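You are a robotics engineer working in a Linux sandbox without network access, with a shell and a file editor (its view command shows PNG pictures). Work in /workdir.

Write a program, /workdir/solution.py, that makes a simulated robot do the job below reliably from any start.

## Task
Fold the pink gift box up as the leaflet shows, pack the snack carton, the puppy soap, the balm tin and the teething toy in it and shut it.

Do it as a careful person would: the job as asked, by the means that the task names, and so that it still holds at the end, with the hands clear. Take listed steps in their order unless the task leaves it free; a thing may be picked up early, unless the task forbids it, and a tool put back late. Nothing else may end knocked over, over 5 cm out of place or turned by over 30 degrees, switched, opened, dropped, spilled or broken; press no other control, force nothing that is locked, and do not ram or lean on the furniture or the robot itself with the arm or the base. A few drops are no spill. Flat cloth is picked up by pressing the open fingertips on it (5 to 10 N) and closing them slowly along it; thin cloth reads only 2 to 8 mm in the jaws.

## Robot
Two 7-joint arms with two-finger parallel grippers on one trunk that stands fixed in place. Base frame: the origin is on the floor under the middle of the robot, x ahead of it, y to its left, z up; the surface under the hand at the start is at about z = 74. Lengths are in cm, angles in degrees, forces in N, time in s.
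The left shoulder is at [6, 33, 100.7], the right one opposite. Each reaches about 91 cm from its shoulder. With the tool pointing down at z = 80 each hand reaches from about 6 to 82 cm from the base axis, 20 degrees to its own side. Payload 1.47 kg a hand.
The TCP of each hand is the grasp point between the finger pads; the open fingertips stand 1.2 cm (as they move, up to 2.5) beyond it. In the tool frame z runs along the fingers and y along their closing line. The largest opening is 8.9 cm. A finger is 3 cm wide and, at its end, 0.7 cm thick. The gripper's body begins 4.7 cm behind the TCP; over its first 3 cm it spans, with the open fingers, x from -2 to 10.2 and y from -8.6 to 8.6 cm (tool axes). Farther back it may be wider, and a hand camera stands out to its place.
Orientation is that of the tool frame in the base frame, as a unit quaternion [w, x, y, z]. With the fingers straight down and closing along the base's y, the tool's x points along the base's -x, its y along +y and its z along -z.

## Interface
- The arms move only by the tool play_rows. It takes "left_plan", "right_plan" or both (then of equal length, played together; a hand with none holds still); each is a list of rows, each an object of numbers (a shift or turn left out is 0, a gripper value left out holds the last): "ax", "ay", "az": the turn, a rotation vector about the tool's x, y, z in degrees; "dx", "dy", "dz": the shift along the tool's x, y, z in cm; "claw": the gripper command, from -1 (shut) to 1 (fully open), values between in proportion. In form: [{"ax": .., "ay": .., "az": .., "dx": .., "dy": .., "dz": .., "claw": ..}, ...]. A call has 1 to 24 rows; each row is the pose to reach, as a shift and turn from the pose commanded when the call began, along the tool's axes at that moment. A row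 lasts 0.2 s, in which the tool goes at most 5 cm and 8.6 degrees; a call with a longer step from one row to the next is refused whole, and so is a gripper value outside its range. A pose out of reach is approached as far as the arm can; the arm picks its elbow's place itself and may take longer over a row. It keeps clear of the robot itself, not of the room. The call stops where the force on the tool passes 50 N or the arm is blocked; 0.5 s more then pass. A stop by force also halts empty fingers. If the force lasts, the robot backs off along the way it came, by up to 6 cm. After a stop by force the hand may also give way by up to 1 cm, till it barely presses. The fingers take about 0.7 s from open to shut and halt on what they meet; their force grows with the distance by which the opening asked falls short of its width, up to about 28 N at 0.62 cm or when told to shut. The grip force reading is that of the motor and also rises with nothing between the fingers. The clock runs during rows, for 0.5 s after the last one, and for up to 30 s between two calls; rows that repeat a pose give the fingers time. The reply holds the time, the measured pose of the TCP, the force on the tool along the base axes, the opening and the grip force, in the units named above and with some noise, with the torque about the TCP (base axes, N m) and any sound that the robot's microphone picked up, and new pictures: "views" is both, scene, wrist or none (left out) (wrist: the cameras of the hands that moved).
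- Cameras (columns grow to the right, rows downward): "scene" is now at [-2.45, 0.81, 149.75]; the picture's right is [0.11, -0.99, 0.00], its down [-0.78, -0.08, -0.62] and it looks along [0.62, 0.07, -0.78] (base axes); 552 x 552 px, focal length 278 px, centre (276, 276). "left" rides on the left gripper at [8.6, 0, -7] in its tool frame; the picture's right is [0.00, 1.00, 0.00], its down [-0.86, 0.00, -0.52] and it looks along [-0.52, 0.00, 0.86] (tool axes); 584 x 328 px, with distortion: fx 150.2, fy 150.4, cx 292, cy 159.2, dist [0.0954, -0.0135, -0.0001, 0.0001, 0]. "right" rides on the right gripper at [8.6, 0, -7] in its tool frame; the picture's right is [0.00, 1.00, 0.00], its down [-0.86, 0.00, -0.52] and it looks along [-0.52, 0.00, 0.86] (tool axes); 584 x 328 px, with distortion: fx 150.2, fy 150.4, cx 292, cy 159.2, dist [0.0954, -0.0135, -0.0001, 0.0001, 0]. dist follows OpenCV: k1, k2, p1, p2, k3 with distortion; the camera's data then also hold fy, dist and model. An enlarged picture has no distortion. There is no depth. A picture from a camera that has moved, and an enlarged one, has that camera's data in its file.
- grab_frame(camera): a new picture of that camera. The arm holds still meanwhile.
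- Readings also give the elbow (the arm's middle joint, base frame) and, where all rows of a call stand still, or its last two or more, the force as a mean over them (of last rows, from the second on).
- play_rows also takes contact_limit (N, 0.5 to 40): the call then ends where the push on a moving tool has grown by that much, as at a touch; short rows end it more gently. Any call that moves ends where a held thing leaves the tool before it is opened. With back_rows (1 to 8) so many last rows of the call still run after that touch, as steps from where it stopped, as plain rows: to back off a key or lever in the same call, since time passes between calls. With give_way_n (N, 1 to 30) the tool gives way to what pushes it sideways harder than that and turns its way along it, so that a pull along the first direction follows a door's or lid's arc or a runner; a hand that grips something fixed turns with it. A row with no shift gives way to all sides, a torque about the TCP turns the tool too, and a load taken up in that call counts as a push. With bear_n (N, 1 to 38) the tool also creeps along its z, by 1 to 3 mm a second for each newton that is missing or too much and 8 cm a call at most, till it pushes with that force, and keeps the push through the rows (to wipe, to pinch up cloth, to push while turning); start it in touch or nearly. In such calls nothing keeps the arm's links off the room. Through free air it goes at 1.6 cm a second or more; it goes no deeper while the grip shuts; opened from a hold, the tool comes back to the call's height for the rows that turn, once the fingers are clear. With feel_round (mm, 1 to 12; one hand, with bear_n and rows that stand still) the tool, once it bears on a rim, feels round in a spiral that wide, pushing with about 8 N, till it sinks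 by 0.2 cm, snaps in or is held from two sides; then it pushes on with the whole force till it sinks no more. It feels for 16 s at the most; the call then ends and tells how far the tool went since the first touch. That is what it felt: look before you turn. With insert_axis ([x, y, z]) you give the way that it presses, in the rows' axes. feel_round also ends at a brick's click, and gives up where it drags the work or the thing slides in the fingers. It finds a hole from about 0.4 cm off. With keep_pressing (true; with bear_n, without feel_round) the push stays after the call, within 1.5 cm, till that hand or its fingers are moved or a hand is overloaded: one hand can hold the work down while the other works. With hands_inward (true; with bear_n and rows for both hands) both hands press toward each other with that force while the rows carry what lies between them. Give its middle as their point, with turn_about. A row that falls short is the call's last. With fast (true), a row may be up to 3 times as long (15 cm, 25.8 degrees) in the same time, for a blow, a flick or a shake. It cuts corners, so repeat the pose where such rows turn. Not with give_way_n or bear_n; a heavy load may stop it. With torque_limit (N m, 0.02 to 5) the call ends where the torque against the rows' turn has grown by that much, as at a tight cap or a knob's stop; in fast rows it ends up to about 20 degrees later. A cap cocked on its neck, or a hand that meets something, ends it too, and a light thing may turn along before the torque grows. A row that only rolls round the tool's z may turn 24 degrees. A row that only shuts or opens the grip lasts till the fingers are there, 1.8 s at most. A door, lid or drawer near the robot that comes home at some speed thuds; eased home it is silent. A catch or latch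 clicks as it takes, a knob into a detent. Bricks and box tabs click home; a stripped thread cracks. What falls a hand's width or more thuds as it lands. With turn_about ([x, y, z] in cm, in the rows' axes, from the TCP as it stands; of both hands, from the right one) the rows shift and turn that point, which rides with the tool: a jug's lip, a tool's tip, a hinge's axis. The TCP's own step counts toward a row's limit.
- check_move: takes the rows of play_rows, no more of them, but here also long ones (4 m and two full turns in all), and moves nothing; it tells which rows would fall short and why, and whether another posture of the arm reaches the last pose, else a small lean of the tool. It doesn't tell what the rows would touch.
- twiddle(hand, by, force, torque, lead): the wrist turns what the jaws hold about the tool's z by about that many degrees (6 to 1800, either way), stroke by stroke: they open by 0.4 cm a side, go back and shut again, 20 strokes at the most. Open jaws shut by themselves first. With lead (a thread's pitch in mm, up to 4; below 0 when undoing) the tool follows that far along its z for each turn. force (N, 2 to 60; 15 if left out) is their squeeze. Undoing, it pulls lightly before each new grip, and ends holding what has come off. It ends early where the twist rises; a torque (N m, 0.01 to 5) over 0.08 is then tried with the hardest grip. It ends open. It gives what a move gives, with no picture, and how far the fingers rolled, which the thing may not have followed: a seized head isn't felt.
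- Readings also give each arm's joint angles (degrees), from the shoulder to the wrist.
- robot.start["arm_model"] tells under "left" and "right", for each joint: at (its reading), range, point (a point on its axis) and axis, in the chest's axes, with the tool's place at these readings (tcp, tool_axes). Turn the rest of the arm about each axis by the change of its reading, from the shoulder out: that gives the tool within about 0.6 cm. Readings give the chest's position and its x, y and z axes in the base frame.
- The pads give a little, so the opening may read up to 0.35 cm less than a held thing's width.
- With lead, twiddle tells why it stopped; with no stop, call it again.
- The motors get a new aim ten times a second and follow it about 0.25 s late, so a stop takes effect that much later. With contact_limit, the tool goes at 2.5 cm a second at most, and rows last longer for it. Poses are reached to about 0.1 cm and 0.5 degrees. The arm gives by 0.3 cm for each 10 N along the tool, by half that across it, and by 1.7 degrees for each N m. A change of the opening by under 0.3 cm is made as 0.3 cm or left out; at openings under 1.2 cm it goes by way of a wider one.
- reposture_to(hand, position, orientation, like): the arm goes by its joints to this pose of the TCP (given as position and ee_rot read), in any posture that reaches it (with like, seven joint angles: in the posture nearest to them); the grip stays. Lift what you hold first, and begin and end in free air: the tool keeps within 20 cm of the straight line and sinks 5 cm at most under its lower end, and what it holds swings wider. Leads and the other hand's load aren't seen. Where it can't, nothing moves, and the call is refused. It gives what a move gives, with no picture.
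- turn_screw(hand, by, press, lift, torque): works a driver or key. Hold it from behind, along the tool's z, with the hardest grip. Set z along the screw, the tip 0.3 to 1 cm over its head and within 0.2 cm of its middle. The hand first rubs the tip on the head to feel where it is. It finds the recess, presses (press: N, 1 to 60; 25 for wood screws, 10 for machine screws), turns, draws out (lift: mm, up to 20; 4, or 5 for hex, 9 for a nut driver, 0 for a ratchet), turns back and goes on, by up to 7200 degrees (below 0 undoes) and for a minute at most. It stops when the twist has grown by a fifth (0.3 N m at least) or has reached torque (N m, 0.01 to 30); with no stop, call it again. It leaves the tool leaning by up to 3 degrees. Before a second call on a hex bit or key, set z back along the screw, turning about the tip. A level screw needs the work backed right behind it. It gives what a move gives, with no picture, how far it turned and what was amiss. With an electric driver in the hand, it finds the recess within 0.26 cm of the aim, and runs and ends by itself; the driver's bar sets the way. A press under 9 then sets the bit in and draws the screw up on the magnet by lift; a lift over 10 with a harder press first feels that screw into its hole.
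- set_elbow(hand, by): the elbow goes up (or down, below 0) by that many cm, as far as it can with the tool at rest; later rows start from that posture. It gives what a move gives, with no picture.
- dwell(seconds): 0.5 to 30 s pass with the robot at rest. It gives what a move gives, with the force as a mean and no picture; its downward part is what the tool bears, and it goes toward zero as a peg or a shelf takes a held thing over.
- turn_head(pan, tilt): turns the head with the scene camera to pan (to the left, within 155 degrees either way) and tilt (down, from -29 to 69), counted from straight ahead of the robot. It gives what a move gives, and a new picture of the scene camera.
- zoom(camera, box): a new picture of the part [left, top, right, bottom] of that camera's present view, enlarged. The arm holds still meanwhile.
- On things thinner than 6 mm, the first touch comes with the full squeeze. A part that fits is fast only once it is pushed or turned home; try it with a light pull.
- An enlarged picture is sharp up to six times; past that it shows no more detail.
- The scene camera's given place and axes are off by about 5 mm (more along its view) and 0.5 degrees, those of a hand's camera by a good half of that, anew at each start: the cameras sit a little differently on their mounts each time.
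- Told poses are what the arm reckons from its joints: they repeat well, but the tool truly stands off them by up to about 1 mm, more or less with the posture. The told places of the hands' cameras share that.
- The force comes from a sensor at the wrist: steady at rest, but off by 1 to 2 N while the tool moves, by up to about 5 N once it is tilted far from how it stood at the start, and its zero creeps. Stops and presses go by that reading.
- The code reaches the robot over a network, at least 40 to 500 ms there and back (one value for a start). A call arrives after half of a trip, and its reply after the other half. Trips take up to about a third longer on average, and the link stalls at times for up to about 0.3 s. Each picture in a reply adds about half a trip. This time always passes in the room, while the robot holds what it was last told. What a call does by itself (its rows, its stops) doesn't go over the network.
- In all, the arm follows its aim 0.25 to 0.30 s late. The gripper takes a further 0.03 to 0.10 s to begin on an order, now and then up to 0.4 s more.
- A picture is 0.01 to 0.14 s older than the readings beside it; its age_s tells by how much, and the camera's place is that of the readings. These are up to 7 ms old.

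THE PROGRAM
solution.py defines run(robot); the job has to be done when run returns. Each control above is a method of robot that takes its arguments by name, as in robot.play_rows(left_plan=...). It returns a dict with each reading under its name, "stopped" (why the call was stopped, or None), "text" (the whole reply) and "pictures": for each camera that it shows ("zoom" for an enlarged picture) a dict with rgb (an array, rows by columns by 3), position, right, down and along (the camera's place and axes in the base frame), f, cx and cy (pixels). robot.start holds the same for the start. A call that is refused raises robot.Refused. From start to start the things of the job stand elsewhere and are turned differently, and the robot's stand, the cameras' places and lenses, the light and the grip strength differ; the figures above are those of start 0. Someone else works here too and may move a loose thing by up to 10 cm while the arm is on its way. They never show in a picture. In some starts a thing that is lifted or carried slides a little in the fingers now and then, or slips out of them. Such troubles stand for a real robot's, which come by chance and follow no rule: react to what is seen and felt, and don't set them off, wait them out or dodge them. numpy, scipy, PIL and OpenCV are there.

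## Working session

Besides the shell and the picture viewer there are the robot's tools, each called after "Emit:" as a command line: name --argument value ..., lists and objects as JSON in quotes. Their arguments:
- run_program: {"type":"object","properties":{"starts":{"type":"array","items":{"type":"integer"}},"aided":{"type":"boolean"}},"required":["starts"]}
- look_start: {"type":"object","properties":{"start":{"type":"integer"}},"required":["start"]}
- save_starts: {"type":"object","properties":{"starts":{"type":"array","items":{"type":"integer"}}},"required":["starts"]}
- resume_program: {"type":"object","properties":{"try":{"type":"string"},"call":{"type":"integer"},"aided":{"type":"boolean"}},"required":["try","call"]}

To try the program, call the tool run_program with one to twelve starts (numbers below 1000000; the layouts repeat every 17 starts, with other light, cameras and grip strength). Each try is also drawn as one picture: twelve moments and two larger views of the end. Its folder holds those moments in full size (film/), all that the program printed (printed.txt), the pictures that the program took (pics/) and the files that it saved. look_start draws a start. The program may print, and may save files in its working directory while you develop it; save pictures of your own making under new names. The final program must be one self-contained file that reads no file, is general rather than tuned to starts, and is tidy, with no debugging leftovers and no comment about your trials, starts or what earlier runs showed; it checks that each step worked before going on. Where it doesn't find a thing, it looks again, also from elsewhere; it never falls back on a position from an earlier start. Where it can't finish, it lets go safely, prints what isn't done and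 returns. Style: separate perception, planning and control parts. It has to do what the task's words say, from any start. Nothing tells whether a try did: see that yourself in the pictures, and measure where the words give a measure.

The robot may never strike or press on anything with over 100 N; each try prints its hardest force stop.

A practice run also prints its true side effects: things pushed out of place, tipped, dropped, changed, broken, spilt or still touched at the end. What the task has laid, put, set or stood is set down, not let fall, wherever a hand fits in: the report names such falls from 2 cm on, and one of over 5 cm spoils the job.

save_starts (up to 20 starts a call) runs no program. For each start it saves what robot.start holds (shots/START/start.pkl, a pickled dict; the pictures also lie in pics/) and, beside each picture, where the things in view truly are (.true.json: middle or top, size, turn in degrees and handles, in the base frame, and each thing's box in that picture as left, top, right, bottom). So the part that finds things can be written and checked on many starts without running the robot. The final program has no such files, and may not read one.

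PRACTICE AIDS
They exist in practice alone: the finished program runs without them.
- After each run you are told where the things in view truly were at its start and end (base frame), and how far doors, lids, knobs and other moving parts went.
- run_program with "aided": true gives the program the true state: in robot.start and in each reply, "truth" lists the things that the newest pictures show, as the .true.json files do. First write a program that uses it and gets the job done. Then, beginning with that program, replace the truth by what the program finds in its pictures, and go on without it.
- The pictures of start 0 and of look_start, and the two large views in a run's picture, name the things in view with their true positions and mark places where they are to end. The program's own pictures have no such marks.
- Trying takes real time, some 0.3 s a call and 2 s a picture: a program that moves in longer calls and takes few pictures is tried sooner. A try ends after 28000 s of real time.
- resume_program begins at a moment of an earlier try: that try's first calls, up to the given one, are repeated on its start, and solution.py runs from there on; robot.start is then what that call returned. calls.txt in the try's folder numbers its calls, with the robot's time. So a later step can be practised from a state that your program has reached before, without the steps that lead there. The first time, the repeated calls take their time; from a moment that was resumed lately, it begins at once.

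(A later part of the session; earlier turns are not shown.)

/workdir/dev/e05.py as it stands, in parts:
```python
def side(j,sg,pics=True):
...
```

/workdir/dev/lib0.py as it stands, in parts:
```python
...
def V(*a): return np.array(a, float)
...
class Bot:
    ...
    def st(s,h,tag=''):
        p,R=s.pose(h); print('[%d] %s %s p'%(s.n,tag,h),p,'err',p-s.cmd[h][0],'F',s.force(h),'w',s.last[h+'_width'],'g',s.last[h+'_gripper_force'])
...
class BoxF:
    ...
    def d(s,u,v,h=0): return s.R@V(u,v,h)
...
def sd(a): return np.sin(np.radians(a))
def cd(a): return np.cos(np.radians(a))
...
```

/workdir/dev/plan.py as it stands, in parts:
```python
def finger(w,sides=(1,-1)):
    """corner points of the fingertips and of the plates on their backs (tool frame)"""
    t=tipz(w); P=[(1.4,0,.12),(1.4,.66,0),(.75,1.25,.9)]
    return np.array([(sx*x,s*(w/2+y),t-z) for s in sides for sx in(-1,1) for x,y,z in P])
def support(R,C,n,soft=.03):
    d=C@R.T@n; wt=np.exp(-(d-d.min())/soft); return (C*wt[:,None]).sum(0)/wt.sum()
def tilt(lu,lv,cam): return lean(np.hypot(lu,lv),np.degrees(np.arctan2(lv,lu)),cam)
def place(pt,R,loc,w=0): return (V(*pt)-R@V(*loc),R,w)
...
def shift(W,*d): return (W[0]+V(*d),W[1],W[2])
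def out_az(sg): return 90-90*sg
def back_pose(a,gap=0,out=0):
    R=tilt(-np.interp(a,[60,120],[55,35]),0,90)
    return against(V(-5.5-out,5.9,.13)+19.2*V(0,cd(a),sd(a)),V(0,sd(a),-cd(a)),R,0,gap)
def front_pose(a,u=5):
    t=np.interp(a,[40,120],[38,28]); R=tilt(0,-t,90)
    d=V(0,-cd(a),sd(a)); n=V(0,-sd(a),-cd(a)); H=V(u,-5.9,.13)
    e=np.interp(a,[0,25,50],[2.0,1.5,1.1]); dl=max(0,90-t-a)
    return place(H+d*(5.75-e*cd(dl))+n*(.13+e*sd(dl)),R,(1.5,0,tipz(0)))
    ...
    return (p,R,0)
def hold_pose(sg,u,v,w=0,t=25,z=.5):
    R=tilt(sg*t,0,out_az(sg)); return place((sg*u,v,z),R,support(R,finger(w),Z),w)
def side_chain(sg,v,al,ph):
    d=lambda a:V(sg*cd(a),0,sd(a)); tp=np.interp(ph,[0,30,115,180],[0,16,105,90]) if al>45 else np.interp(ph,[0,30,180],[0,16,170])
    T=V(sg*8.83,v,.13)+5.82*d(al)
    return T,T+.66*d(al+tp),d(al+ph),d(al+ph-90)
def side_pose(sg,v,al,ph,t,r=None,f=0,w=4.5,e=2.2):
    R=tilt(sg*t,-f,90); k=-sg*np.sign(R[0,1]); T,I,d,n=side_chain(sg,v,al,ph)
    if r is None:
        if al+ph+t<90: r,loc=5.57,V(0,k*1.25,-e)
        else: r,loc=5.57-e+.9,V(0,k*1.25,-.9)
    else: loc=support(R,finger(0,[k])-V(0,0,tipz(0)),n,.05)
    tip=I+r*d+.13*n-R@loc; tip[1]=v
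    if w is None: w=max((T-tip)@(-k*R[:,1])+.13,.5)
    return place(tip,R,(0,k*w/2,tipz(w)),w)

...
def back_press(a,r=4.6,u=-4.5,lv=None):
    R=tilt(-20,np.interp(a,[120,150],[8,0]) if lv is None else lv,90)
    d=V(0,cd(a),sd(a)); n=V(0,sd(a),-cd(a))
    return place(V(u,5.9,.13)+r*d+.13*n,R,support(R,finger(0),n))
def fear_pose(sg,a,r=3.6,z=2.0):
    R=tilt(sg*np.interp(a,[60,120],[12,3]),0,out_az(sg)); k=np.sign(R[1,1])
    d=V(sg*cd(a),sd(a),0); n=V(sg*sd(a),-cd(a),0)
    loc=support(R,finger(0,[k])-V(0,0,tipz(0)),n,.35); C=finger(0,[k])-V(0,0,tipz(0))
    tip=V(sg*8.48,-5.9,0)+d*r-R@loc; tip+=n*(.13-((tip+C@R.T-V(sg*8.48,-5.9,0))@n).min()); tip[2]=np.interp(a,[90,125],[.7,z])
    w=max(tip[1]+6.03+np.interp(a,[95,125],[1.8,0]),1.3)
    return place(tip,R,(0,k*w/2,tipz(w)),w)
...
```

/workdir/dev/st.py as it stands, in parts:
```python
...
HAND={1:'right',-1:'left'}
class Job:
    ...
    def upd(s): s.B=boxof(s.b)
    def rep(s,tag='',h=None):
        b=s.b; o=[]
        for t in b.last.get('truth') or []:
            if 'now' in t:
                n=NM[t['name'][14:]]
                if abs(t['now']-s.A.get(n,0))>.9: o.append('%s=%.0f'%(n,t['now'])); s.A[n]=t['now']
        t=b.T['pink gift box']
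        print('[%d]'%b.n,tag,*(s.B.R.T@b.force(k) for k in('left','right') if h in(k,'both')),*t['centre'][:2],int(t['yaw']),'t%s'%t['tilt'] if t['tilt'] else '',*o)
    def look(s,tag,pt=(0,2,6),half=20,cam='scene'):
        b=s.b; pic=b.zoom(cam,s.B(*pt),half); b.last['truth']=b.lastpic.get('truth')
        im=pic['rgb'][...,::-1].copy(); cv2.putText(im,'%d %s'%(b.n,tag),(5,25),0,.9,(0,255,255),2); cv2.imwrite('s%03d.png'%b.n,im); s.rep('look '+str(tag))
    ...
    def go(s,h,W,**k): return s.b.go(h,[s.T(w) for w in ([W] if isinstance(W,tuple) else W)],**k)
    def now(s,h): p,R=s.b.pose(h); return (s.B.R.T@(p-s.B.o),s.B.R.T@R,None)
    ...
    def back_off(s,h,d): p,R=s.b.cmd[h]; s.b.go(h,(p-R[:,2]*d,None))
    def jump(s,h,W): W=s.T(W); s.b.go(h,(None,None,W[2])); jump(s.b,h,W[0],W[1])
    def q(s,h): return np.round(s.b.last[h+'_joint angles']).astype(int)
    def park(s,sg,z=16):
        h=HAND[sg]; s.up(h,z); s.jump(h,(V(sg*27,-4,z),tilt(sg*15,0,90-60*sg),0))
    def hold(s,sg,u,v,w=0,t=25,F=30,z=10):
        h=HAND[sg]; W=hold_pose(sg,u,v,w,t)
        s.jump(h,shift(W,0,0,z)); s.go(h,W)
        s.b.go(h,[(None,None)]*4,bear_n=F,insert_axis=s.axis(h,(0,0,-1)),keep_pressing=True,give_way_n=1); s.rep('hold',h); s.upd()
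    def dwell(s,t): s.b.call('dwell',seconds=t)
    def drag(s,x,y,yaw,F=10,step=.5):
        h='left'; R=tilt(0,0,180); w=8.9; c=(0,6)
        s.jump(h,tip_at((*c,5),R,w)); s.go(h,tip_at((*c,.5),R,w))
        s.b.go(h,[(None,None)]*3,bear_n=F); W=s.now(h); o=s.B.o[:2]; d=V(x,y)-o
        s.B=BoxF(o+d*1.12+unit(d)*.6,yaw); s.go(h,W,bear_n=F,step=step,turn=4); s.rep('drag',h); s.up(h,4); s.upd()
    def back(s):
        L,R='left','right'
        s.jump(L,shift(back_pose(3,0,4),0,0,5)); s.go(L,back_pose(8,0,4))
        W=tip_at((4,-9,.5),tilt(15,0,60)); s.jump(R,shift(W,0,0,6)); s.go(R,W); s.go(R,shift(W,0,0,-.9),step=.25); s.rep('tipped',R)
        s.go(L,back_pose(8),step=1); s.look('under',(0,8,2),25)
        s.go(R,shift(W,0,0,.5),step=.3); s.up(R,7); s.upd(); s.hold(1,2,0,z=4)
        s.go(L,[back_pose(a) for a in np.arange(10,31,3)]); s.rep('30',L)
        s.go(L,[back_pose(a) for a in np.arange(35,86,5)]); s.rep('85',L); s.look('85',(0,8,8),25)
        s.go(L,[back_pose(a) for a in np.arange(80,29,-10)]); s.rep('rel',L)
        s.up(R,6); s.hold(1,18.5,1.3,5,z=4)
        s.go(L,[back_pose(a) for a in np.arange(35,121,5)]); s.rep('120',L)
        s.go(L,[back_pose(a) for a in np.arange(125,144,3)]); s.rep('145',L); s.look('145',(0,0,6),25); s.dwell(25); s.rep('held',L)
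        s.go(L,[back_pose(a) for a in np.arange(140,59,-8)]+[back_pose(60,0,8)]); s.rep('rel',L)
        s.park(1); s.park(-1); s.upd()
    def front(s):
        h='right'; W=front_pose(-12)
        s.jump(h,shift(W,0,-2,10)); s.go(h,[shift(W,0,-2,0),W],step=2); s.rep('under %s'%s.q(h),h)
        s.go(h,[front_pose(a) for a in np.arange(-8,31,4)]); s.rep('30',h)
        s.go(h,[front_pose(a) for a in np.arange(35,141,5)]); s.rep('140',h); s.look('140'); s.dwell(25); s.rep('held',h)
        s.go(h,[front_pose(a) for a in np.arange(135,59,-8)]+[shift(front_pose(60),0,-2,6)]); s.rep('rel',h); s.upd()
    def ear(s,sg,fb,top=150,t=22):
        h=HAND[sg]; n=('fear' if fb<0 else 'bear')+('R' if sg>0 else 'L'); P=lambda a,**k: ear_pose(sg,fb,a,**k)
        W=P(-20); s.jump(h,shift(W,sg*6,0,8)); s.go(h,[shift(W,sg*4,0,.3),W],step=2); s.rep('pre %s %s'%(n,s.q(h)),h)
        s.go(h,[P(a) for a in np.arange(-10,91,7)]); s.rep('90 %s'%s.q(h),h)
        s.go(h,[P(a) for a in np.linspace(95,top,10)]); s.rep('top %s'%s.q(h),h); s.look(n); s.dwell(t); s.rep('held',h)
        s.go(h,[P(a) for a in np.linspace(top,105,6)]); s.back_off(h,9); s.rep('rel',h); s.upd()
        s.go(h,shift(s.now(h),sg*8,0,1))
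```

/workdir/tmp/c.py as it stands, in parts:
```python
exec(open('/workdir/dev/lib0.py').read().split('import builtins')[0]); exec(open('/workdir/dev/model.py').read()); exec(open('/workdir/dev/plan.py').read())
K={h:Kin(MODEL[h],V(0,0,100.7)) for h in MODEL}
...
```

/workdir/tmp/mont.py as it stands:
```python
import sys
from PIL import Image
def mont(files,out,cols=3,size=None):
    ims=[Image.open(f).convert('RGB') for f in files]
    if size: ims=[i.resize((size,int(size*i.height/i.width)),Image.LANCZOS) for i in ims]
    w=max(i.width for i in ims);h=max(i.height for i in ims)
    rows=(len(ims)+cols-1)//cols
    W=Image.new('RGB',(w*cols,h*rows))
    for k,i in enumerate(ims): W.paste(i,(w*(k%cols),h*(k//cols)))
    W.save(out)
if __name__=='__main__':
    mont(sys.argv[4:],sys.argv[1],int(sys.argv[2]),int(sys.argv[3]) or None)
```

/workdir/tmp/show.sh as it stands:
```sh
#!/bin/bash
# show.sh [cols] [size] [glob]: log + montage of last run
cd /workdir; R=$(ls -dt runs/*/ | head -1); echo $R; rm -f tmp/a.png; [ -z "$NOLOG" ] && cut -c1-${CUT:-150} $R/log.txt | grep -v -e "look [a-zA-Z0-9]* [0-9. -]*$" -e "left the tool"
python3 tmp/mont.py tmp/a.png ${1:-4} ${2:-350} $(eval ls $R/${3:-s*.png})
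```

```bash
cd /workdir && python3 - <<'EOF'
s=open('dev/plan.py').read()
s=s.replace("R=tilt(sg*np.interp(a,[60,120],[12,3]),0,out_az(sg)); k","R=tilt(sg*np.interp(a,[0,60,120],[18,12,3]),np.interp(a,[20,90],[-7,0]),out_az(sg)); k")
open('dev/plan.py','w').write(s)
s=open('dev/st.py').read()
a=s.index("        s.go(L,[back_pose(a) for a in np.arange(35,121,5)])"); b=s.index("    def front(s)")
s=s[:a]+"""        s.go(L,[back_pose(a) for a in np.arange(35,131,5)]); s.rep('130',L)
        s.go(L,[back_press(128,r) for r in (17,12,8,4.6)],step=1.5); s.rep('slid',L); s.look('slid',(0,0,6),25)
        s.go(L,[back_press(a) for a in np.arange(130,161,3)]); s.rep('160',L); s.look('160',(0,0,6),25); s.dwell(15); s.rep('held',L)
        s.go(L,[back_press(a) for a in np.arange(155,124,-5)]+[back_press(a,4.6,-4.5,lv) for a,lv in((110,18),(95,33),(80,45))],step=1); s.rep('rel',L)
        s.back_off(L,8); s.go(L,shift(s.now(L),-12,0,0))
        s.park(1); s.park(-1); s.upd()
"""+s[b:]
s=s.replace("""        s.go(h,[front_pose(a) for a in np.arange(35,141,5)]); s.rep('140',h); s.look('140'); s.dwell(25); s.rep('held',h)
        s.go(h,[front_pose(a) for a in np.arange(135,59,-8)]""","""        s.go(h,[front_pose(a) for a in list(np.arange(35,141,5))+list(np.arange(143,165,3))]); s.rep('164',h); s.look('164'); s.dwell(15); s.rep('held',h)
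        s.go(h,[front_pose(a) for a in np.arange(155,59,-8)]""")
s=s.replace("s.go(h,[shift(W,0,-2,0),W],step=2); s.rep('under","s.go(h,shift(W,0,-2,3)); s.go(h,[shift(W,0,-2,0),W],step=.5,contact_limit=8); s.rep('under")
a=s.index("    def ear(s")
s=s[:a]+"""    def ear(s,sg,fb,top=150,t=15):
        h=HAND[sg]; n=('fear' if fb<0 else 'bear')+('R' if sg>0 else 'L'); P=lambda a: (bear_pose if fb>0 else fear_pose)(sg,a)
        W=P(-45); s.jump(h,shift(W,sg*8,0,8)); s.go(h,[shift(W,sg*5,0,.3),W],step=2); s.rep('pre %s %s'%(n,s.q(h)),h)
        s.go(h,[P(a) for a in np.arange(-36,91,7)]); s.rep('90',h)
        s.go(h,[P(a) for a in np.linspace(95,top,10)]); s.rep('top %s'%s.q(h),h); s.look(n); s.dwell(t); s.rep('held',h)
        if fb>0: s.go(h,[P(a) for a in np.linspace(top,85,9)])
        else: s.go(h,[P(a) for a in np.linspace(top,85,9)])
        s.back_off(h,9); s.rep('rel',h); s.upd()
        s.go(h,shift(s.now(h),sg*6,0,1))
"""
open('dev/st.py','w').write(s)
EOF
cat > dev/e08.py <<'EOF'
def run(robot):
    j=Job(robot)
    j.drag(41.6,20,-90)
    if np.linalg.norm(j.B.o[:2]-V(41.6,20))>.7: j.drag(41.6,20,-90)
    j.back()
    j.hold(-1,4,1.5); j.front(); j.look('walls')
    j.park(1,12); j.ear(1,1); j.ear(1,-1); j.park(1); j.back_off('left',9); j.park(-1)
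    j.hold(1,4,0); j.ear(-1,1); j.ear(-1,-1); j.look('ears')
EOF
./m e08
```

```text
(no output)
```

Emit:
run_program --starts '[5]' --aided true

```text
start 5: the program ran to its end; ended at 299 s after 121 calls; force stops 0; side effects: gift box is still touched; picture: runs/026_start5/film.png
truly, at the start (base frame, cm): pink gift box middle [55.5, 22.3, 74.1], turned -88.0 degrees; snack carton middle [59.9, -24.0, 75.8], turned -159.0 degrees; pink gift box inside top [55.9, 22.3, 74.3], turned -88.0 degrees; puppy soap middle [65.9, -29.1, 75.7], turned -152.0 degrees; balm tin middle [60.9, -16.2, 75.7], turned -156.0 degrees; teething toy middle [54.9, -11.8, 75.7], turned -151.0 degrees; pink gift box right front ear middle [47.3, 10.8, 74.1], turned to -0.0 degrees (shut 90.0, open 0.0); pink gift box front wall middle [46.7, 21.9, 74.1], turned to 0.0 degrees (shut 90.0, open 0.0); pink gift box right outer wall middle [56.0, 10.6, 74.1], turned to -0.0 degrees (shut 90.0, open 0.0); pink gift box right wall top middle [56.1, 7.3, 74.1], turned to 0.0 degrees (shut 90.0, open 0.0); pink gift box right inner wall middle [56.3, 4.2, 74.1], turned to 0.0 degrees (shut 90.0, open 0.0); gift goods board middle [60.1, -20.7, 74.6], turned -156.0 degrees; pink gift box left front ear middle [46.4, 33.0, 74.1], turned to -0.0 degrees (shut 90.0, open 0.0); pink gift box right back ear middle [64.6, 11.6, 74.1], turned to 0.0 degrees (shut 90.0, open 0.0); pink gift box back wall middle [64.3, 22.7, 74.1], turned to -0.0 degrees (shut 90.0, open 0.0); pink gift box left outer wall middle [55.0, 34.0, 74.1], turned to -0.0 degrees (shut 90.0, open 0.0)
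truly, at the end (base frame, cm): pink gift box middle [43.9, 19.8, 74.1], turned -83.0 degrees; snack carton middle [59.9, -24.0, 75.8], turned -159.0 degrees; pink gift box inside top [44.3, 19.8, 74.3], turned -83.0 degrees; puppy soap middle [65.9, -29.1, 75.7], turned -152.0 degrees; balm tin middle [60.9, -16.2, 75.7], turned -156.0 degrees; teething toy middle [54.9, -11.8, 75.7], turned -151.0 degrees; pink gift box right back ear middle [48.6, 11.7, 77.2], turned to 88.2 degrees (shut 90.0, open 0.0); pink gift box back wall middle [50.1, 20.6, 77.0], turned to 83.6 degrees (shut 90.0, open 0.0); pink gift box front wall middle [38.2, 19.1, 77.0], turned to 92.6 degrees (shut 90.0, open 0.0); pink gift box right outer wall middle [45.4, 8.1, 74.2], turned to 0.0 degrees (shut 90.0, open 0.0); pink gift box right front ear middle [36.9, 9.5, 77.0], turned to -70.8 degrees (shut 90.0, open 0.0); pink gift box right wall top middle [45.8, 4.9, 74.2], turned to -0.2 degrees (shut 90.0, open 0.0); pink gift box lid middle [51.0, 20.7, 85.6], turned to 0.2 degrees (shut 90.0, open 0.0); pink gift box right lid wing middle [52.3, 10.9, 85.7], turned to 0.0 degrees (shut 90.0, open 0.0); pink gift box left back ear middle [46.4, 28.7, 77.2], turned to 88.4 degrees (shut 90.0, open 0.0); pink gift box left inner wall middle [41.6, 37.8, 74.2], turned to -0.0 degrees (shut 90.0, open 0.0)
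truly, parts that move: pink gift box right front ear turns from 90 (shut) to 0 (open) degrees: -0 at the start, -120 to -0 on the way, -70.8 at the end; pink gift box front wall turns from 90 (shut) to 0 (open) degrees: 0 at the start, -0.3 to 160.6 on the way, 92.6 at the end; pink gift box right outer wall turns from 90 (shut) to 0 (open) degrees: -0 at the start, -0 to 0.1 on the way, 0 at the end; pink gift box right wall top turns from 90 (shut) to 0 (open) degrees: 0 at the start, -0.3 to 0 on the way, -0.2 at the end; pink gift box right inner wall turns from 90 (shut) to 0 (open) degrees: 0 at the start, 0 to 0.4 on the way, 0.2 at the end; pink gift box left front ear turns from 90 (shut) to 0 (open) degrees: -0 at the start, -140 to -0 on the way, -83.5 at the end; pink gift box right back ear turns from 90 (shut) to 0 (open) degrees: 0 at the start, -35.7 to 148.3 on the way, 88.2 at the end; pink gift box back wall turns from 90 (shut) to 0 (open) degrees: -0 at the start, -0.9 to 150 on the way, 83.6 at the end
```

```bash
cd /workdir && tmp/show.sh 4 330
```

```text
runs/026_start5/
[8] drag [-0.7  3.6  8.9] 42.3 19.7 -89 
[18] tipped [-0.29  0.51  0.8 ] 42.1 19.7 -89 t10
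[20] look under 42.0 19.7 -89 t10
[26] hold [ 4.13 -4.27 26.3 ] 42.0 19.7 -90  back=7 lid=6
[27] 30 [-1.1  0.8 -0.6] 42.0 19.7 -90  flap=1 back=23 lid=12
[28] 85 [0.2 0.5 0. ] 42.0 19.7 -90  back=78
[29] look 85 42.0 19.7 -90  lid=11
[30] rel [0.4 0.2 0.5] 42.0 19.7 -90  back=32 lid=1
  [31] right short by 2.0
[35] hold [ 3.2 -4.3 27.2] 41.9 19.6 -90 
[36] 130 [0.  0.3 0.6] 41.9 19.6 -90  lid=8 back=124
[37] slid [0.4 1.2 1.8] 41.9 19.6 -90  back=127 lid=1
  [39] left short by 1.3
[39] 160 [ 1.1  4.1 18.2] 41.9 19.6 -90  back=142 bearL=-10 bearR=-10
[41] held [-0.5  2.6 10.6] 41.8 19.6 -90  back=150 bearL=-36 bearR=-36
  [42] left short by 1.4
[42] rel [ 0.3  0.1 -0.1] 41.8 19.6 -90  back=90 bearL=-18 bearR=-18
[55] hold [ 0.8 -4.6 27.7] 41.9 19.5 -91  back=83
[59] under [ 93  37 -20 118 -57  31 129] [ 0.11 -0.5  -0.5 ] 41.9 19.5 -91 
[60] 30 [ 0.14 -2.4  -4.1 ] 41.9 19.5 -91  front=27
[62] 164 [ 7.55 -8.67 15.9 ] 42.0 19.5 -90  front=150 fearR=-37 fearL=-37
[63] look 164 42.0 19.5 -90  fearR=-38 fearL=-38
[64] held [ 5.2  -5.71 13.7 ] 42.0 19.5 -90  fearR=-51 front=153 fearL=-51
[65] rel [-0.09 -0.6  -0.4 ] 42.0 19.5 -90  front=91 fearL=-28 fearR=-28
[72] pre bearR [ 49  46 -24  91  65  62  80] [-0.3  0.8 -1.1] 42.0 19.5 -90 
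[73] 90 [ 0.7 -0.3 -0.5] 42.0 19.5 -90  bearR=91
[74] top [100  46 -45 114  50  17 113] [ 0.1 -0.7 -0.7] 42.0 19.5 -90  bearR=148 back=81
[76] held [-0.  -0.6 -0.8] 42.1 19.5 -90 
[78] rel [-0.4  0.2 -0.8] 42.1 19.5 -90  bearR=88
[82] pre fearR [ 62  18   0 139  31   4 122] [ 2.  -7.9  5. ] 42.7 20.0 -89  fearR=-81 front=97
[83] 90 [ 3.1 -8.1  9.5] 43.2 20.1 -85  fearR=-84 front=161 fearL=-76
[84] top [ 67  29 -13 111  13  38 136] [ 0.7 -2.5 -1.6] 43.2 20.1 -85  fearR=-120 front=151 fearL=-53
[86] held [ 0.7 -2.4 -0.9] 43.2 20.0 -85 
[88] rel [-0.3 -0.3 -1.1] 43.3 20.0 -84  front=94 fearR=-71 fearL=-38
  [93] left short by 1.6
[100] hold [ 4.24 -5.57 26.2 ] 42.9 20.3 -84 
[103] pre bearL [  2  33 -17 110  42  69  55] [ 0.3  -0.03  0.5 ] 42.9 20.3 -84 
[104] 90 [-0.49  0.15  0.8 ] 42.9 20.3 -84  bearL=91 back=89
[105] top [ 22   9  -3 146 124  -1  -8] [-0.31 -0.07  1.1 ] 42.9 20.3 -84  bearL=148 back=86
[107] held [-0.35 -0.47  0.5 ] 42.9 20.3 -84 
[109] rel [ 0.4  -0.04  0.7 ] 42.9 20.3 -84  back=84
[113] pre fearL [ 15 -16 -11 175  52  17  51] [-0.61 -0.04  0.  ] 43.1 20.3 -85  fearL=-98 front=90
[114] 90 [-1.29  0.14  0.4 ] 43.1 20.3 -85  fearL=-94 front=89 bearL=88
[115] top [  7  -7   3 160   6  27 100] [-10.95  -6.59   1.5 ] 43.9 19.8 -83  fearL=-140 front=97
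[117] held [-10.64  -6.52   0.9 ] 43.9 19.8 -83 
[119] rel [0.02 0.2  0.2 ] 43.9 19.8 -83  front=93 fearL=-84
```

View /workdir/tmp/a.png

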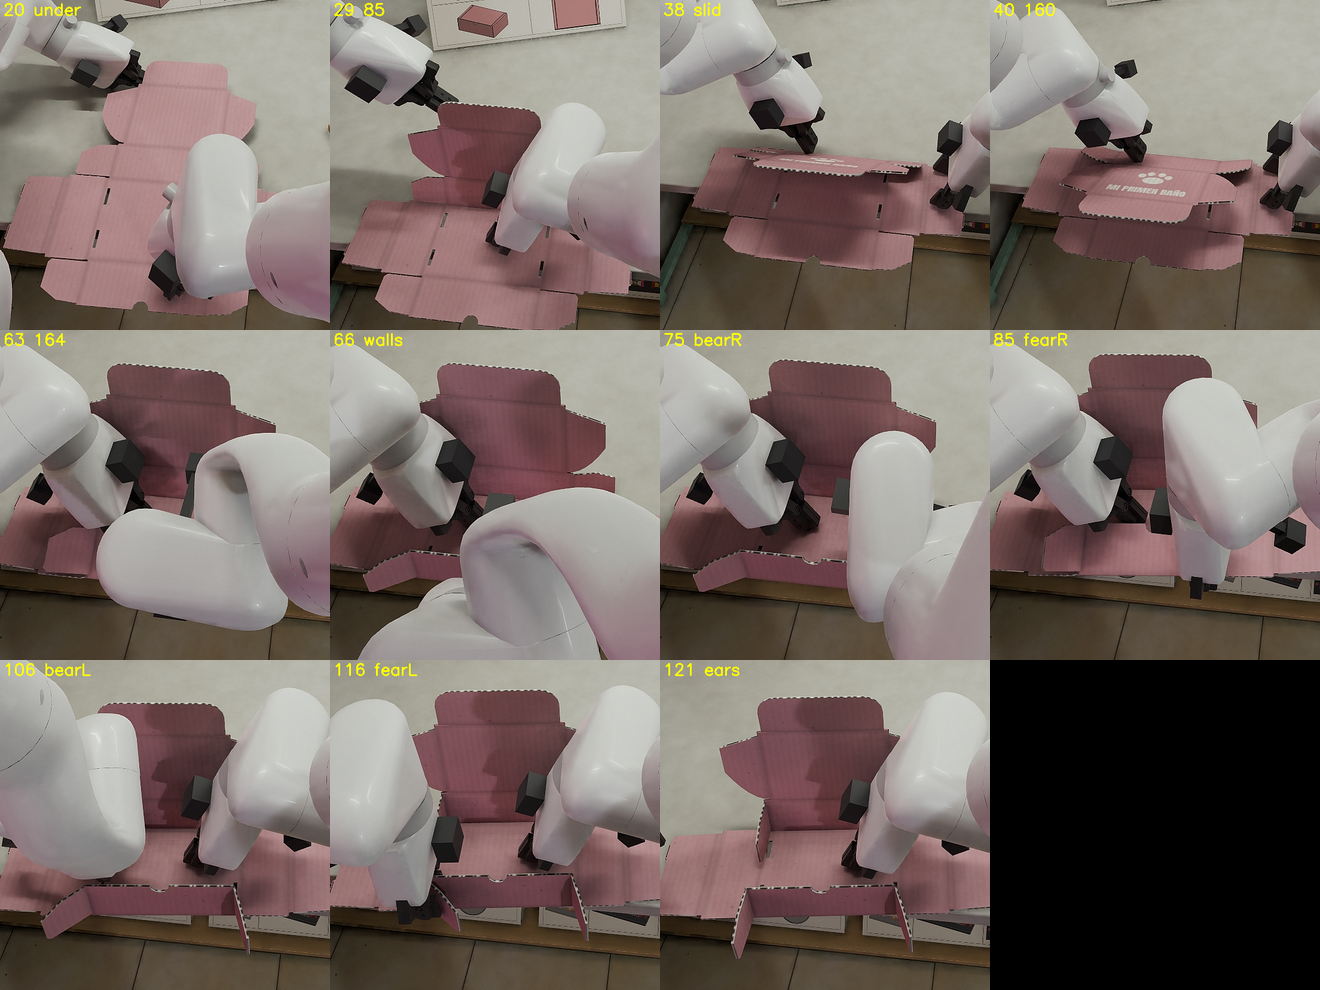

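```bash
cd /workdir && python3 - <<'EOF'
s=open('dev/st.py').read()
s=s.replace("W=P(-45); s.jump(h,shift(W,sg*8,0,8)); s.go(h,[shift(W,sg*5,0,.3),W],step=2); s.rep('pre %s %s'%(n,s.q(h)),h)",
"""W=P(-40)
        if fb>0: s.jump(h,shift(W,sg*8,1,8)); s.go(h,[shift(W,sg*5,1.5,.3),shift(W,0,1.5,.1),W],step=2)
        else: s.jump(h,shift(W,0,-1.5,7)); s.go(h,[shift(W,0,-1.5,0),W],step=2)
        s.rep('pre %s %s'%(n,s.q(h)),h)""")
s=s.replace("W=hold_pose(sg,u,v,w,t)","W=hold_pose(sg,u,v,w,t,lv=lv)").replace("F=30,z=10):","F=30,z=10,lv=0):")
s+="""    def upright(s,sg):
        h=HAND[sg]; R=tilt(sg*30,25,out_az(sg)); P=lambda a:place(V(sg*6.5,5.9,.13)+5*V(0,cd(a),sd(a))+V(0,.13,0),R,support(R,finger(0),Y))
        s.jump(h,shift(P(65),sg*12,0,3)); s.go(h,P(65)); s.go(h,[P(80),P(95)],step=.4); s.rep('upright',h); s.go(h,[P(65),shift(P(65),sg*12,0,3)],step=2); s.rep('rel',h)
"""
open('dev/st.py','w').write(s)
s=open('dev/plan.py').read()
s=s.replace("def hold_pose(sg,u,v,w=0,t=25,z=.5):\n    R=tilt(sg*t,0,","def hold_pose(sg,u,v,w=0,t=25,z=.5,lv=0):\n    R=tilt(sg*t,lv,")
open('dev/plan.py','w').write(s)
EOF
cat > dev/e09.py <<'EOF'
def run(robot):
    j=Job(robot)
    j.go('right',shift(j.now('right'),6,0,1))
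    j.ear(1,-1); j.park(1); j.back_off('left',9); j.park(-1)
    j.hold(1,4,0); j.ear(-1,1); j.ear(-1,-1); j.upright(-1); j.look('ears'); j.upd()
    side(j,-1)
EOF
./m e09
```

```text
(no output)
```

Emit:
resume_program --try "026_start5" --call 78 --aided true

```text
start 5: the program ran to its end; ended at 353 s after 77 calls; force stops 0; side effects: gift box is still touched; picture: runs/027_start5/film.png
truly, at the start (base frame, cm): pink gift box middle [55.5, 22.3, 74.1], turned -88.0 degrees; snack carton middle [59.9, -24.0, 75.8], turned -159.0 degrees; pink gift box inside top [55.9, 22.3, 74.3], turned -88.0 degrees; puppy soap middle [65.9, -29.1, 75.7], turned -152.0 degrees; balm tin middle [60.9, -16.2, 75.7], turned -156.0 degrees; teething toy middle [54.9, -11.8, 75.7], turned -151.0 degrees; pink gift box right front ear middle [47.3, 10.8, 74.1], turned to -0.0 degrees (shut 90.0, open 0.0); pink gift box front wall middle [46.7, 21.9, 74.1], turned to 0.0 degrees (shut 90.0, open 0.0); pink gift box right outer wall middle [56.0, 10.6, 74.1], turned to -0.0 degrees (shut 90.0, open 0.0); pink gift box right wall top middle [56.1, 7.3, 74.1], turned to 0.0 degrees (shut 90.0, open 0.0); pink gift box right inner wall middle [56.3, 4.2, 74.1], turned to 0.0 degrees (shut 90.0, open 0.0); gift goods board middle [60.1, -20.7, 74.6], turned -156.0 degrees; pink gift box left front ear middle [46.4, 33.0, 74.1], turned to -0.0 degrees (shut 90.0, open 0.0); pink gift box right back ear middle [64.6, 11.6, 74.1], turned to 0.0 degrees (shut 90.0, open 0.0); pink gift box back wall middle [64.3, 22.7, 74.1], turned to -0.0 degrees (shut 90.0, open 0.0); pink gift box left outer wall middle [55.0, 34.0, 74.1], turned to -0.0 degrees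 (shut 90.0, open 0.0)
truly, at the end (base frame, cm): pink gift box middle [42.8, 18.5, 74.1], turned -97.0 degrees; snack carton middle [59.9, -24.0, 75.8], turned -159.0 degrees; pink gift box inside top [43.2, 18.4, 74.3], turned -97.0 degrees; puppy soap middle [65.9, -29.1, 75.7], turned -152.0 degrees; balm tin middle [60.9, -16.2, 75.7], turned -156.0 degrees; teething toy middle [54.9, -11.8, 75.7], turned -151.0 degrees; pink gift box back wall middle [48.7, 17.7, 77.1], turned to 88.5 degrees (shut 90.0, open 0.0); pink gift box right back ear middle [45.0, 9.6, 77.0], turned to 88.2 degrees (shut 90.0, open 0.0); pink gift box front wall middle [36.8, 19.3, 77.0], turned to 87.0 degrees (shut 90.0, open 0.0); pink gift box right front ear middle [38.3, 10.6, 77.1], turned to 91.8 degrees (shut 90.0, open 0.0); pink gift box right outer wall middle [41.3, 6.8, 74.2], turned to 0.2 degrees (shut 90.0, open 0.0); pink gift box lid middle [48.8, 17.7, 85.7], turned to 1.3 degrees (shut 90.0, open 0.0); pink gift box left back ear middle [47.2, 26.5, 77.0], turned to 88.8 degrees (shut 90.0, open 0.0); pink gift box left front ear middle [40.5, 27.4, 77.1], turned to 89.4 degrees (shut 90.0, open 0.0); pink gift box right wall top middle [40.9, 3.6, 74.2], turned to -0.3 degrees (shut 90.0, open 0.0); pink gift box right lid wing middle [47.6, 7.9, 85.8], turned to -1.4 degrees (shut 90.0, open 0.0)
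truly, parts that move: pink gift box right front ear turns from 90 (shut) to 0 (open) degrees: -0 at the start, -51.1 to 154.2 on the way, 91.8 at the end; pink gift box front wall turns from 90 (shut) to 0 (open) degrees: 0 at the start, -0.3 to 152.6 on the way, 87 at the end; pink gift box right outer wall turns from 90 (shut) to 0 (open) degrees: -0 at the start, -0 to 0.8 on the way, 0.2 at the end; pink gift box right wall top turns from 90 (shut) to 0 (open) degrees: 0 at the start, -0.3 to 0 on the way, -0.3 at the end; pink gift box right inner wall turns from 90 (shut) to 0 (open) degrees: 0 at the start, 0 to 0.4 on the way, 0.2 at the end; pink gift box left front ear turns from 90 (shut) to 0 (open) degrees: -0 at the start, -51.1 to 153.6 on the way, 89.4 at the end; pink gift box right back ear turns from 90 (shut) to 0 (open) degrees: 0 at the start, -35.7 to 148.3 on the way, 88.2 at the end; pink gift box back wall turns from 90 (shut) to 0 (open) degrees: -0 at the start, -0.9 to 150 on the way, 88.5 at the end
```

```bash
cd /workdir && tmp/show.sh 5 300
```

```text
runs/027_start5/
[4] pre fearR [ 57  18   4 139  27   4 123] [ 0.   0.  -0.5] 42.1 19.5 -91  fearR=-26 back=81 front=91 bearL=-18 fearL=-28
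[5] 90 [ 1.2  0.7 -0.6] 42.1 19.5 -91  fearR=92 bearR=88
[6] top [ 64  29  -9 111  10  38 138] [ 2.3 -1.5 -0.7] 42.1 19.5 -91  fearR=154 front=93
[9] held [ 1.1 -1.4 -0.8] 42.1 19.5 -91 
[11] rel [-0.3  0.1 -0.5] 42.2 19.5 -90  front=91 fearR=92
  [16] left short by 1.4
[23] hold [ 5.6 -4.7 26.3] 42.1 19.9 -90 
[26] pre bearL [  3  34 -16 107  40  71  53] [0.4 0.3 0.5] 42.1 19.9 -90 
[27] 90 [-0.5  0.1  1. ] 42.1 19.9 -90  bearL=91 back=90
[28] top [ 20   8   0 148 115   2  -5] [-0.2 -0.6  0.8] 42.1 19.9 -90  bearL=149 back=86
[30] held [-0.4 -0.2  0.5] 42.1 19.9 -90 
[32] rel [ 0.3 -0.   0.5] 42.1 19.9 -90  back=84 bearL=89
[36] pre fearL [ 20 -15 -21 173  43  19  48] [-0.1  0.2  0.5] 42.1 19.9 -90 
[37] 90 [-1.   0.   0.3] 42.2 19.9 -90  fearL=92
[38] top [ 17  -7  -7 160   6  26  95] [0.1 1.  0.7] 42.2 19.9 -90  fearL=153 front=89
[40] held [-0.4  0.7  0.7] 42.2 20.0 -90 
[42] rel [ 0.2 -0.1  0.1] 42.2 20.0 -90  fearL=92
  [46] left short by 1.4
[47] upright [-26.3  15.    7. ] 42.3 18.1 -94  bearL=91 wingL=27 back=92 lid=-2
  [48] left short by 1.5
[48] rel [ 0.4 -0.1  0.4] 42.7 18.1 -97  back=90 lid=0 wingL=14 bearL=89
  [53] stopped in row 4 (left hand): TOUCH
  [54] stopped in row 2 (left hand): TOUCH
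[54] edge -1.23 [-0.01  0.1   0.3 ] 42.7 18.2 -97 
[56] buckled [ 0.01 -0.1   0.2 ] 42.8 18.2 -97 
[57] over [0.1  0.01 0.3 ] 42.8 18.2 -97 
[59] turned [-2.3 -2.6 11.6] 42.8 18.2 -97 
[61] r 22 [ 0.43 -0.25  0.5 ] 42.8 18.2 -97 
[62] r 40 [ 0.33 -0.26  0.7 ] 42.8 18.2 -97 
[63] r 55 [ 0.24 -0.27  0.5 ] 42.8 18.2 -97 
[65] r 72 [0.09 0.11 0.7 ] 42.8 18.2 -97 
[66] r 87 [ 0.02 -0.2   0.5 ] 42.8 18.2 -97 
[67] v 88 120 w3.67 g0.0 [ 0.01 -0.1   0.6 ] 42.8 18.2 -97  back=89
[68] v 89 140 w2.87 g0.0 [ 0.01 -0.1   0.4 ] 42.8 18.2 -97 
[70] v 90 160 w1.92 g0.1 [-0.07 -0.21  0.6 ] 42.8 18.2 -97 
[71] v 90 174 w1.28 g0.0 [-0.07 -0.21  0.3 ] 42.8 18.2 -97 
[72] sq w0.32 g24.9 [5.94 0.02 3.5 ] 42.8 18.5 -97  fearL=89 front=87
[74] open [-0.27 -0.24  0.4 ] 42.8 18.5 -97 
[77] look open 42.8 18.5 -97  wingR=-1
```

View /workdir/tmp/a.png

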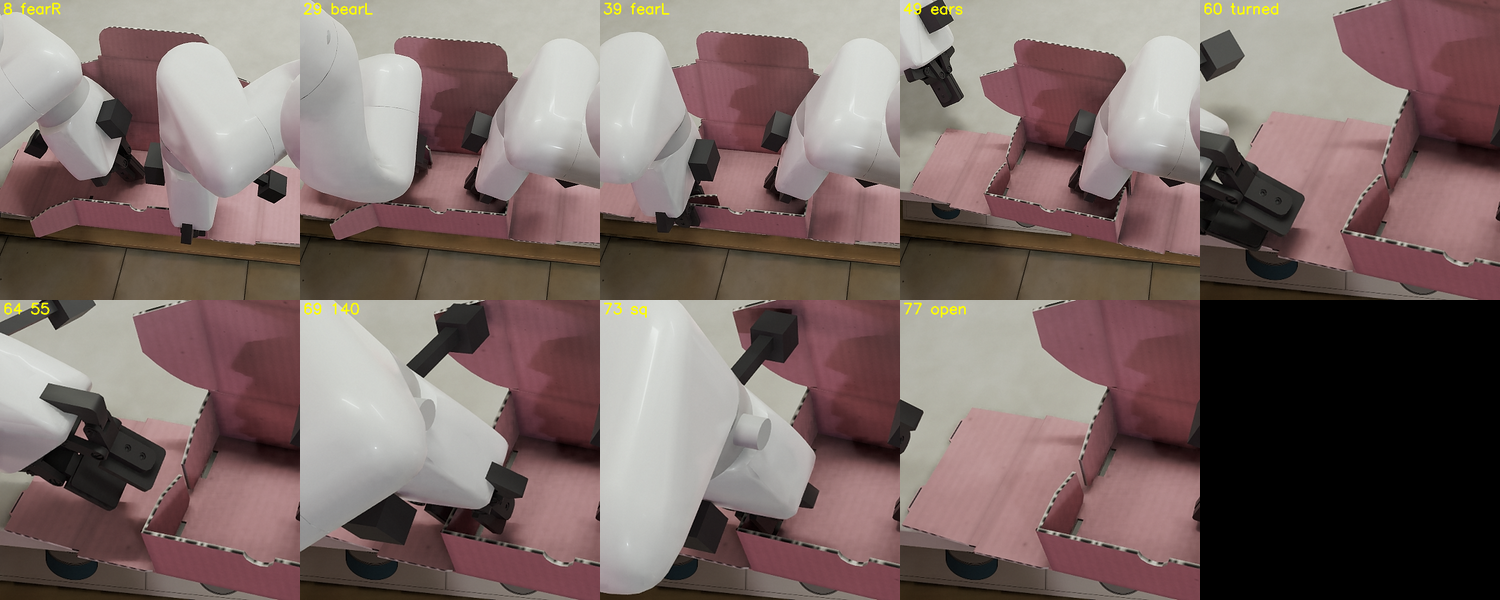

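```bash
cd /workdir && python3 - <<'EOF'
s=open('dev/st.py').read()
a=s.index("    def upright")
s=s[:a]+"""    def upright(s):
        h='left'; P=back_pose
        s.jump(h,P(74,0,10)); s.go(h,P(74)); s.go(h,[P(85),P(96)],step=.8); s.rep('upright',h); s.go(h,[P(76),P(76,0,12)],step=2); s.rep('rel',h)
"""
open('dev/st.py','w').write(s)
EOF
cat > dev/e09.py <<'EOF'
def run(robot):
    j=Job(robot)
    j.upright(); j.look('ears'); j.upd()
    side(j,-1)
EOF
./m e09; sed -n 118,125p runs/027_start5/calls.txt | cut -c1-150
```

```text
118 294.3 s dwell
119 296.8 s play_rows
120 297.9 s play_rows
121 298.9 s play_rows
122 300.1 s play_rows
123 302.1 s play_rows
124 303.4 s play_rows
125 306.0 s play_rows
```

Emit:
resume_program --try "027_start5" --call 121 --aided true

```text
start 5: the program ran to its end; ended at 357 s after 35 calls; force stops 1, the hardest at 50 N; side effects: gift box is still touched; picture: runs/028_start5/film.png
truly, at the start (base frame, cm): pink gift box middle [55.5, 22.3, 74.1], turned -88.0 degrees; snack carton middle [59.9, -24.0, 75.8], turned -159.0 degrees; pink gift box inside top [55.9, 22.3, 74.3], turned -88.0 degrees; puppy soap middle [65.9, -29.1, 75.7], turned -152.0 degrees; balm tin middle [60.9, -16.2, 75.7], turned -156.0 degrees; teething toy middle [54.9, -11.8, 75.7], turned -151.0 degrees; pink gift box right front ear middle [47.3, 10.8, 74.1], turned to -0.0 degrees (shut 90.0, open 0.0); pink gift box front wall middle [46.7, 21.9, 74.1], turned to 0.0 degrees (shut 90.0, open 0.0); pink gift box right outer wall middle [56.0, 10.6, 74.1], turned to -0.0 degrees (shut 90.0, open 0.0); pink gift box right wall top middle [56.1, 7.3, 74.1], turned to 0.0 degrees (shut 90.0, open 0.0); pink gift box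 right inner wall middle [56.3, 4.2, 74.1], turned to 0.0 degrees (shut 90.0, open 0.0); gift goods board middle [60.1, -20.7, 74.6], turned -156.0 degrees; pink gift box left front ear middle [46.4, 33.0, 74.1], turned to -0.0 degrees (shut 90.0, open 0.0); pink gift box right back ear middle [64.6, 11.6, 74.1], turned to 0.0 degrees (shut 90.0, open 0.0); pink gift box back wall middle [64.3, 22.7, 74.1], turned to -0.0 degrees (shut 90.0, open 0.0); pink gift box left outer wall middle [55.0, 34.0, 74.1], turned to -0.0 degrees (shut 90.0, open 0.0)
truly, at the end (base frame, cm): pink gift box middle [42.1, 21.5, 74.1], turned -91.0 degrees; pink gift box inside top [42.5, 21.5, 74.3], turned -91.0 degrees; pink gift box right back ear middle [45.3, 12.9, 77.0], turned to 88.2 degrees (shut 90.0, open 0.0); pink gift box right front ear middle [38.6, 13.2, 77.0], turned to 91.9 degrees (shut 90.0, open 0.0); pink gift box right outer wall middle [41.9, 9.8, 74.2], turned to 0.6 degrees (shut 90.0, open 0.0); pink gift box back wall middle [48.0, 21.4, 77.1], turned to 89.3 degrees (shut 90.0, open 0.0); pink gift box front wall middle [36.1, 21.6, 77.0], turned to 87.7 degrees (shut 90.0, open 0.0); pink gift box right wall top middle [41.9, 6.5, 74.2], turned to -0.2 degrees (shut 90.0, open 0.0); pink gift box right lid wing middle [48.0, 11.6, 85.8], turned to -1.1 degrees (shut 90.0, open 0.0); pink gift box left wall top middle [42.3, 33.8, 78.9], turned to 74.5 degrees (shut 90.0, open 0.0); pink gift box lid middle [48.1, 21.4, 85.7], turned to 0.6 degrees (shut 90.0, open 0.0); pink gift box left inner wall middle [42.2, 30.9, 80.3], turned to 32.6 degrees (shut 90.0, open 0.0); pink gift box right inner wall middle [41.8, 3.3, 74.2], turned to 0.2 degrees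 (shut 90.0, open 0.0); pink gift box left outer wall middle [42.2, 32.2, 76.4], turned to 51.0 degrees (shut 90.0, open 0.0); pink gift box left front ear middle [38.8, 30.1, 77.0], turned to 89.4 degrees (shut 90.0, open 0.0); pink gift box left back ear middle [45.5, 30.0, 77.0], turned to 88.9 degrees (shut 90.0, open 0.0)
truly, parts that move: pink gift box right front ear turns from 90 (shut) to 0 (open) degrees: -0 at the start, -27.8 to 154.2 on the way, 91.9 at the end; pink gift box front wall turns from 90 (shut) to 0 (open) degrees: 0 at the start, 0 to 93.3 on the way, 87.7 at the end; pink gift box right outer wall turns from 90 (shut) to 0 (open) degrees: -0 at the start, -0 to 0.6 on the way, 0.6 at the end; pink gift box right wall top turns from 90 (shut) to 0 (open) degrees: 0 at the start, -0.2 to 0 on the way, -0.2 at the end; pink gift box right inner wall turns from 90 (shut) to 0 (open) degrees: 0 at the start, 0 to 0.2 on the way, 0.2 at the end; pink gift box left front ear turns from 90 (shut) to 0 (open) degrees: -0 at the start, -27.8 to 153.6 on the way, 89.4 at the end; pink gift box right back ear turns from 90 (shut) to 0 (open) degrees: 0 at the start, 0 to 88.4 on the way, 88.2 at the end; pink gift box back wall turns from 90 (shut) to 0 (open) degrees: -0 at the start, -0 to 90.4 on the way, 89.3 at the end
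```

```bash
cd /workdir && tmp/show.sh 3 400
```

```text
runs/028_start5/
[4] upright [0.4 3.6 0.7] 42.2 20.0 -90  bearR=88 fearR=92 back=90 front=88 flap=4 lid=7 wingR=-1 bearL=89 fearL=92
[5] rel [0.5 0.2 0.8] 42.2 20.0 -90  lid=1 flap=2
  [12] stopped in row 12 (left hand): TOUCH
[12] edge -0.16 [-2.1 -0.3  0.4] 42.2 20.0 -90 
[14] buckled [-1.9  0.3  0.7] 42.2 20.0 -90  innerL=14 topL=43 outerL=12
[15] over [-1.3  0.5  1.4] 42.2 20.0 -90  topL=128 innerL=10 outerL=3
[17] turned [-0.7 -1.   1.5] 42.2 20.0 -90  topL=122 innerL=6 outerL=1
[19] r 22 [-2.6 -0.1  0.1] 42.2 20.0 -90  topL=115 outerL=19
[20] r 40 [-0.8 -1.6 -0.4] 42.2 20.0 -90  topL=99 innerL=3 outerL=39
[21] r 55 [-0.9 -0.6 -0.5] 42.3 20.0 -90  topL=92 outerL=56
[23] r 72 [-1.1  0.7  0.3] 42.3 20.0 -90  outerL=74
[24] r 87 [-1.4 -0.7  1.8] 42.3 20.0 -90  outerL=90
[25] v 88 120 w3.81 g4.7 [-8.6  1.2  7.4] 42.3 20.0 -90  topL=100 innerL=20 bearL=90
[26] v 89 140 w3.08 g5.7 [-8.5  1.4  8. ] 42.3 20.0 -90  fearL=91 innerL=43
[28] v 90 160 w2.28 g11.3 [-2.7  0.2 12.6] 42.3 20.0 -90  innerL=59
[29] v 90 174 w2.24 g27.1 [ 2.9 -0.9 18.7] 42.3 20.0 -90  fearL=90
  [30] left short by 1.2
[30] sq w2.24 g26.8 [ 2.2 -7.9 33.4] 42.3 20.0 -90 
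  [32] stopped in row 2 (right hand): the force on the tool passed its limit at 50 N (the readings are from after the stop); the commanded pose is now
[32] open [-0.  -0.3  1.2] 42.2 21.2 -92  innerL=54 outerL=89 topL=98 bearL=90
[35] look open 42.1 21.5 -91  back=89 topL=74 innerL=33 outerL=51
```

View /workdir/tmp/a.png

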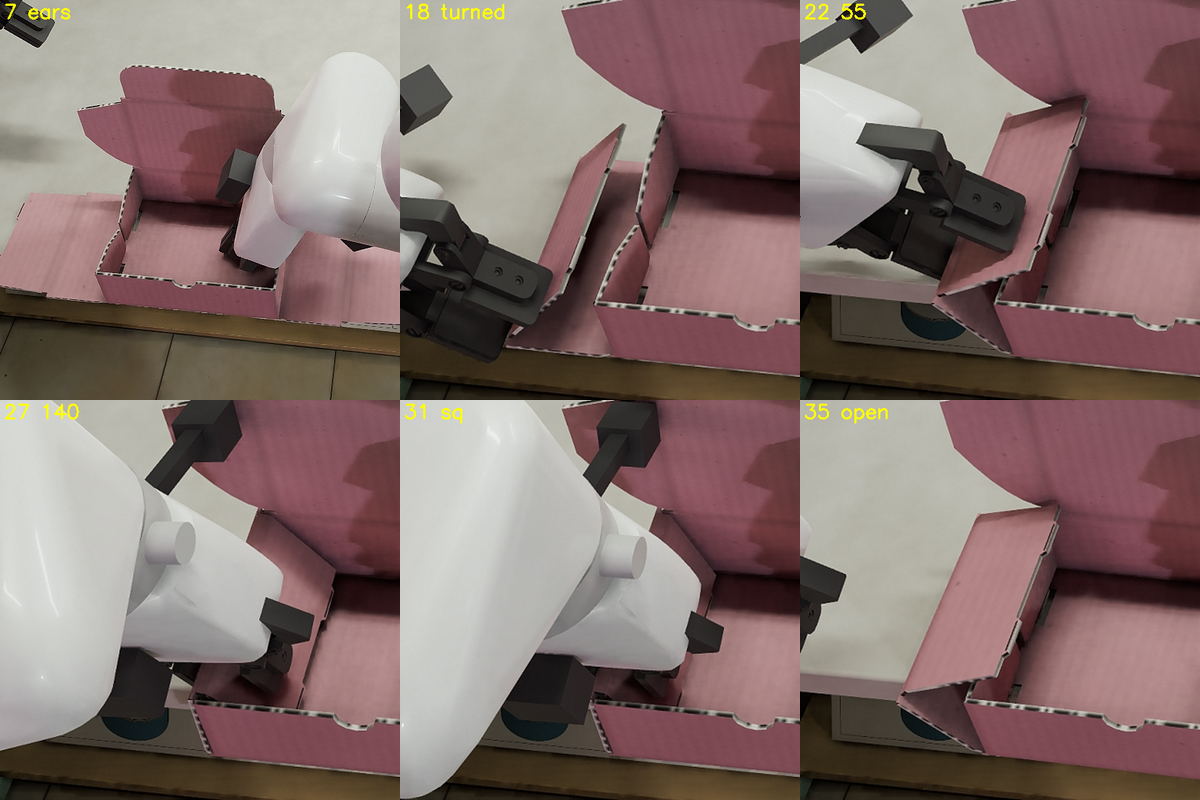

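```bash
cd /workdir && python3 - <<'EOF'
s=open('dev/plan.py').read()
s=s.replace("def side_chain(sg,v,al,ph):","def side_chain(sg,v,al,ph,top=None):").replace("    T=V(sg*8.83,v,.13)+5.82*d(al)","    if top: tp=top\n    T=V(sg*8.83,v,.13)+5.82*d(al)")
s=s.replace("w=4.5,e=2.2):","w=4.5,top=None,e=2.2):").replace("T,I,d,n=side_chain(sg,v,al,ph)","T,I,d,n=side_chain(sg,v,al,ph,top)")
open('dev/plan.py','w').write(s)
EOF
cat > dev/e10.py <<'EOF'
def run(robot):
    j=Job(robot); sg=-1; h='left'; b=j.b; v=-2.5
    P=lambda *a,**k: side_pose(sg,*a,**k)
    for ph,t,w,tp in((152,7,2.5,98),(160,5,2.2,88),(166,3,2,75),(173,2,1.8,65),(180,0,1.6,60),(183,0,1.6,60),(182,0,1.6,90)):
        j.go(h,P(v,90,ph,t,4,15,w,tp),step=.15,turn=2); j.rep('v %d %d w%s g%s'%(ph,tp,b.last[h+'_width'],b.last[h+'_gripper_force']),'both')
    j.look('sq',(sg*8,0,3),8)
    j.go(h,shift(j.now(h),-sg*.3,0,0)); j.rep('free','both'); j.back_off(h,9); j.go(h,shift(j.now(h),sg*12,0,0)); j.look('open',(sg*8,0,3),8)
EOF
./m e10
```

```text
(no output)
```

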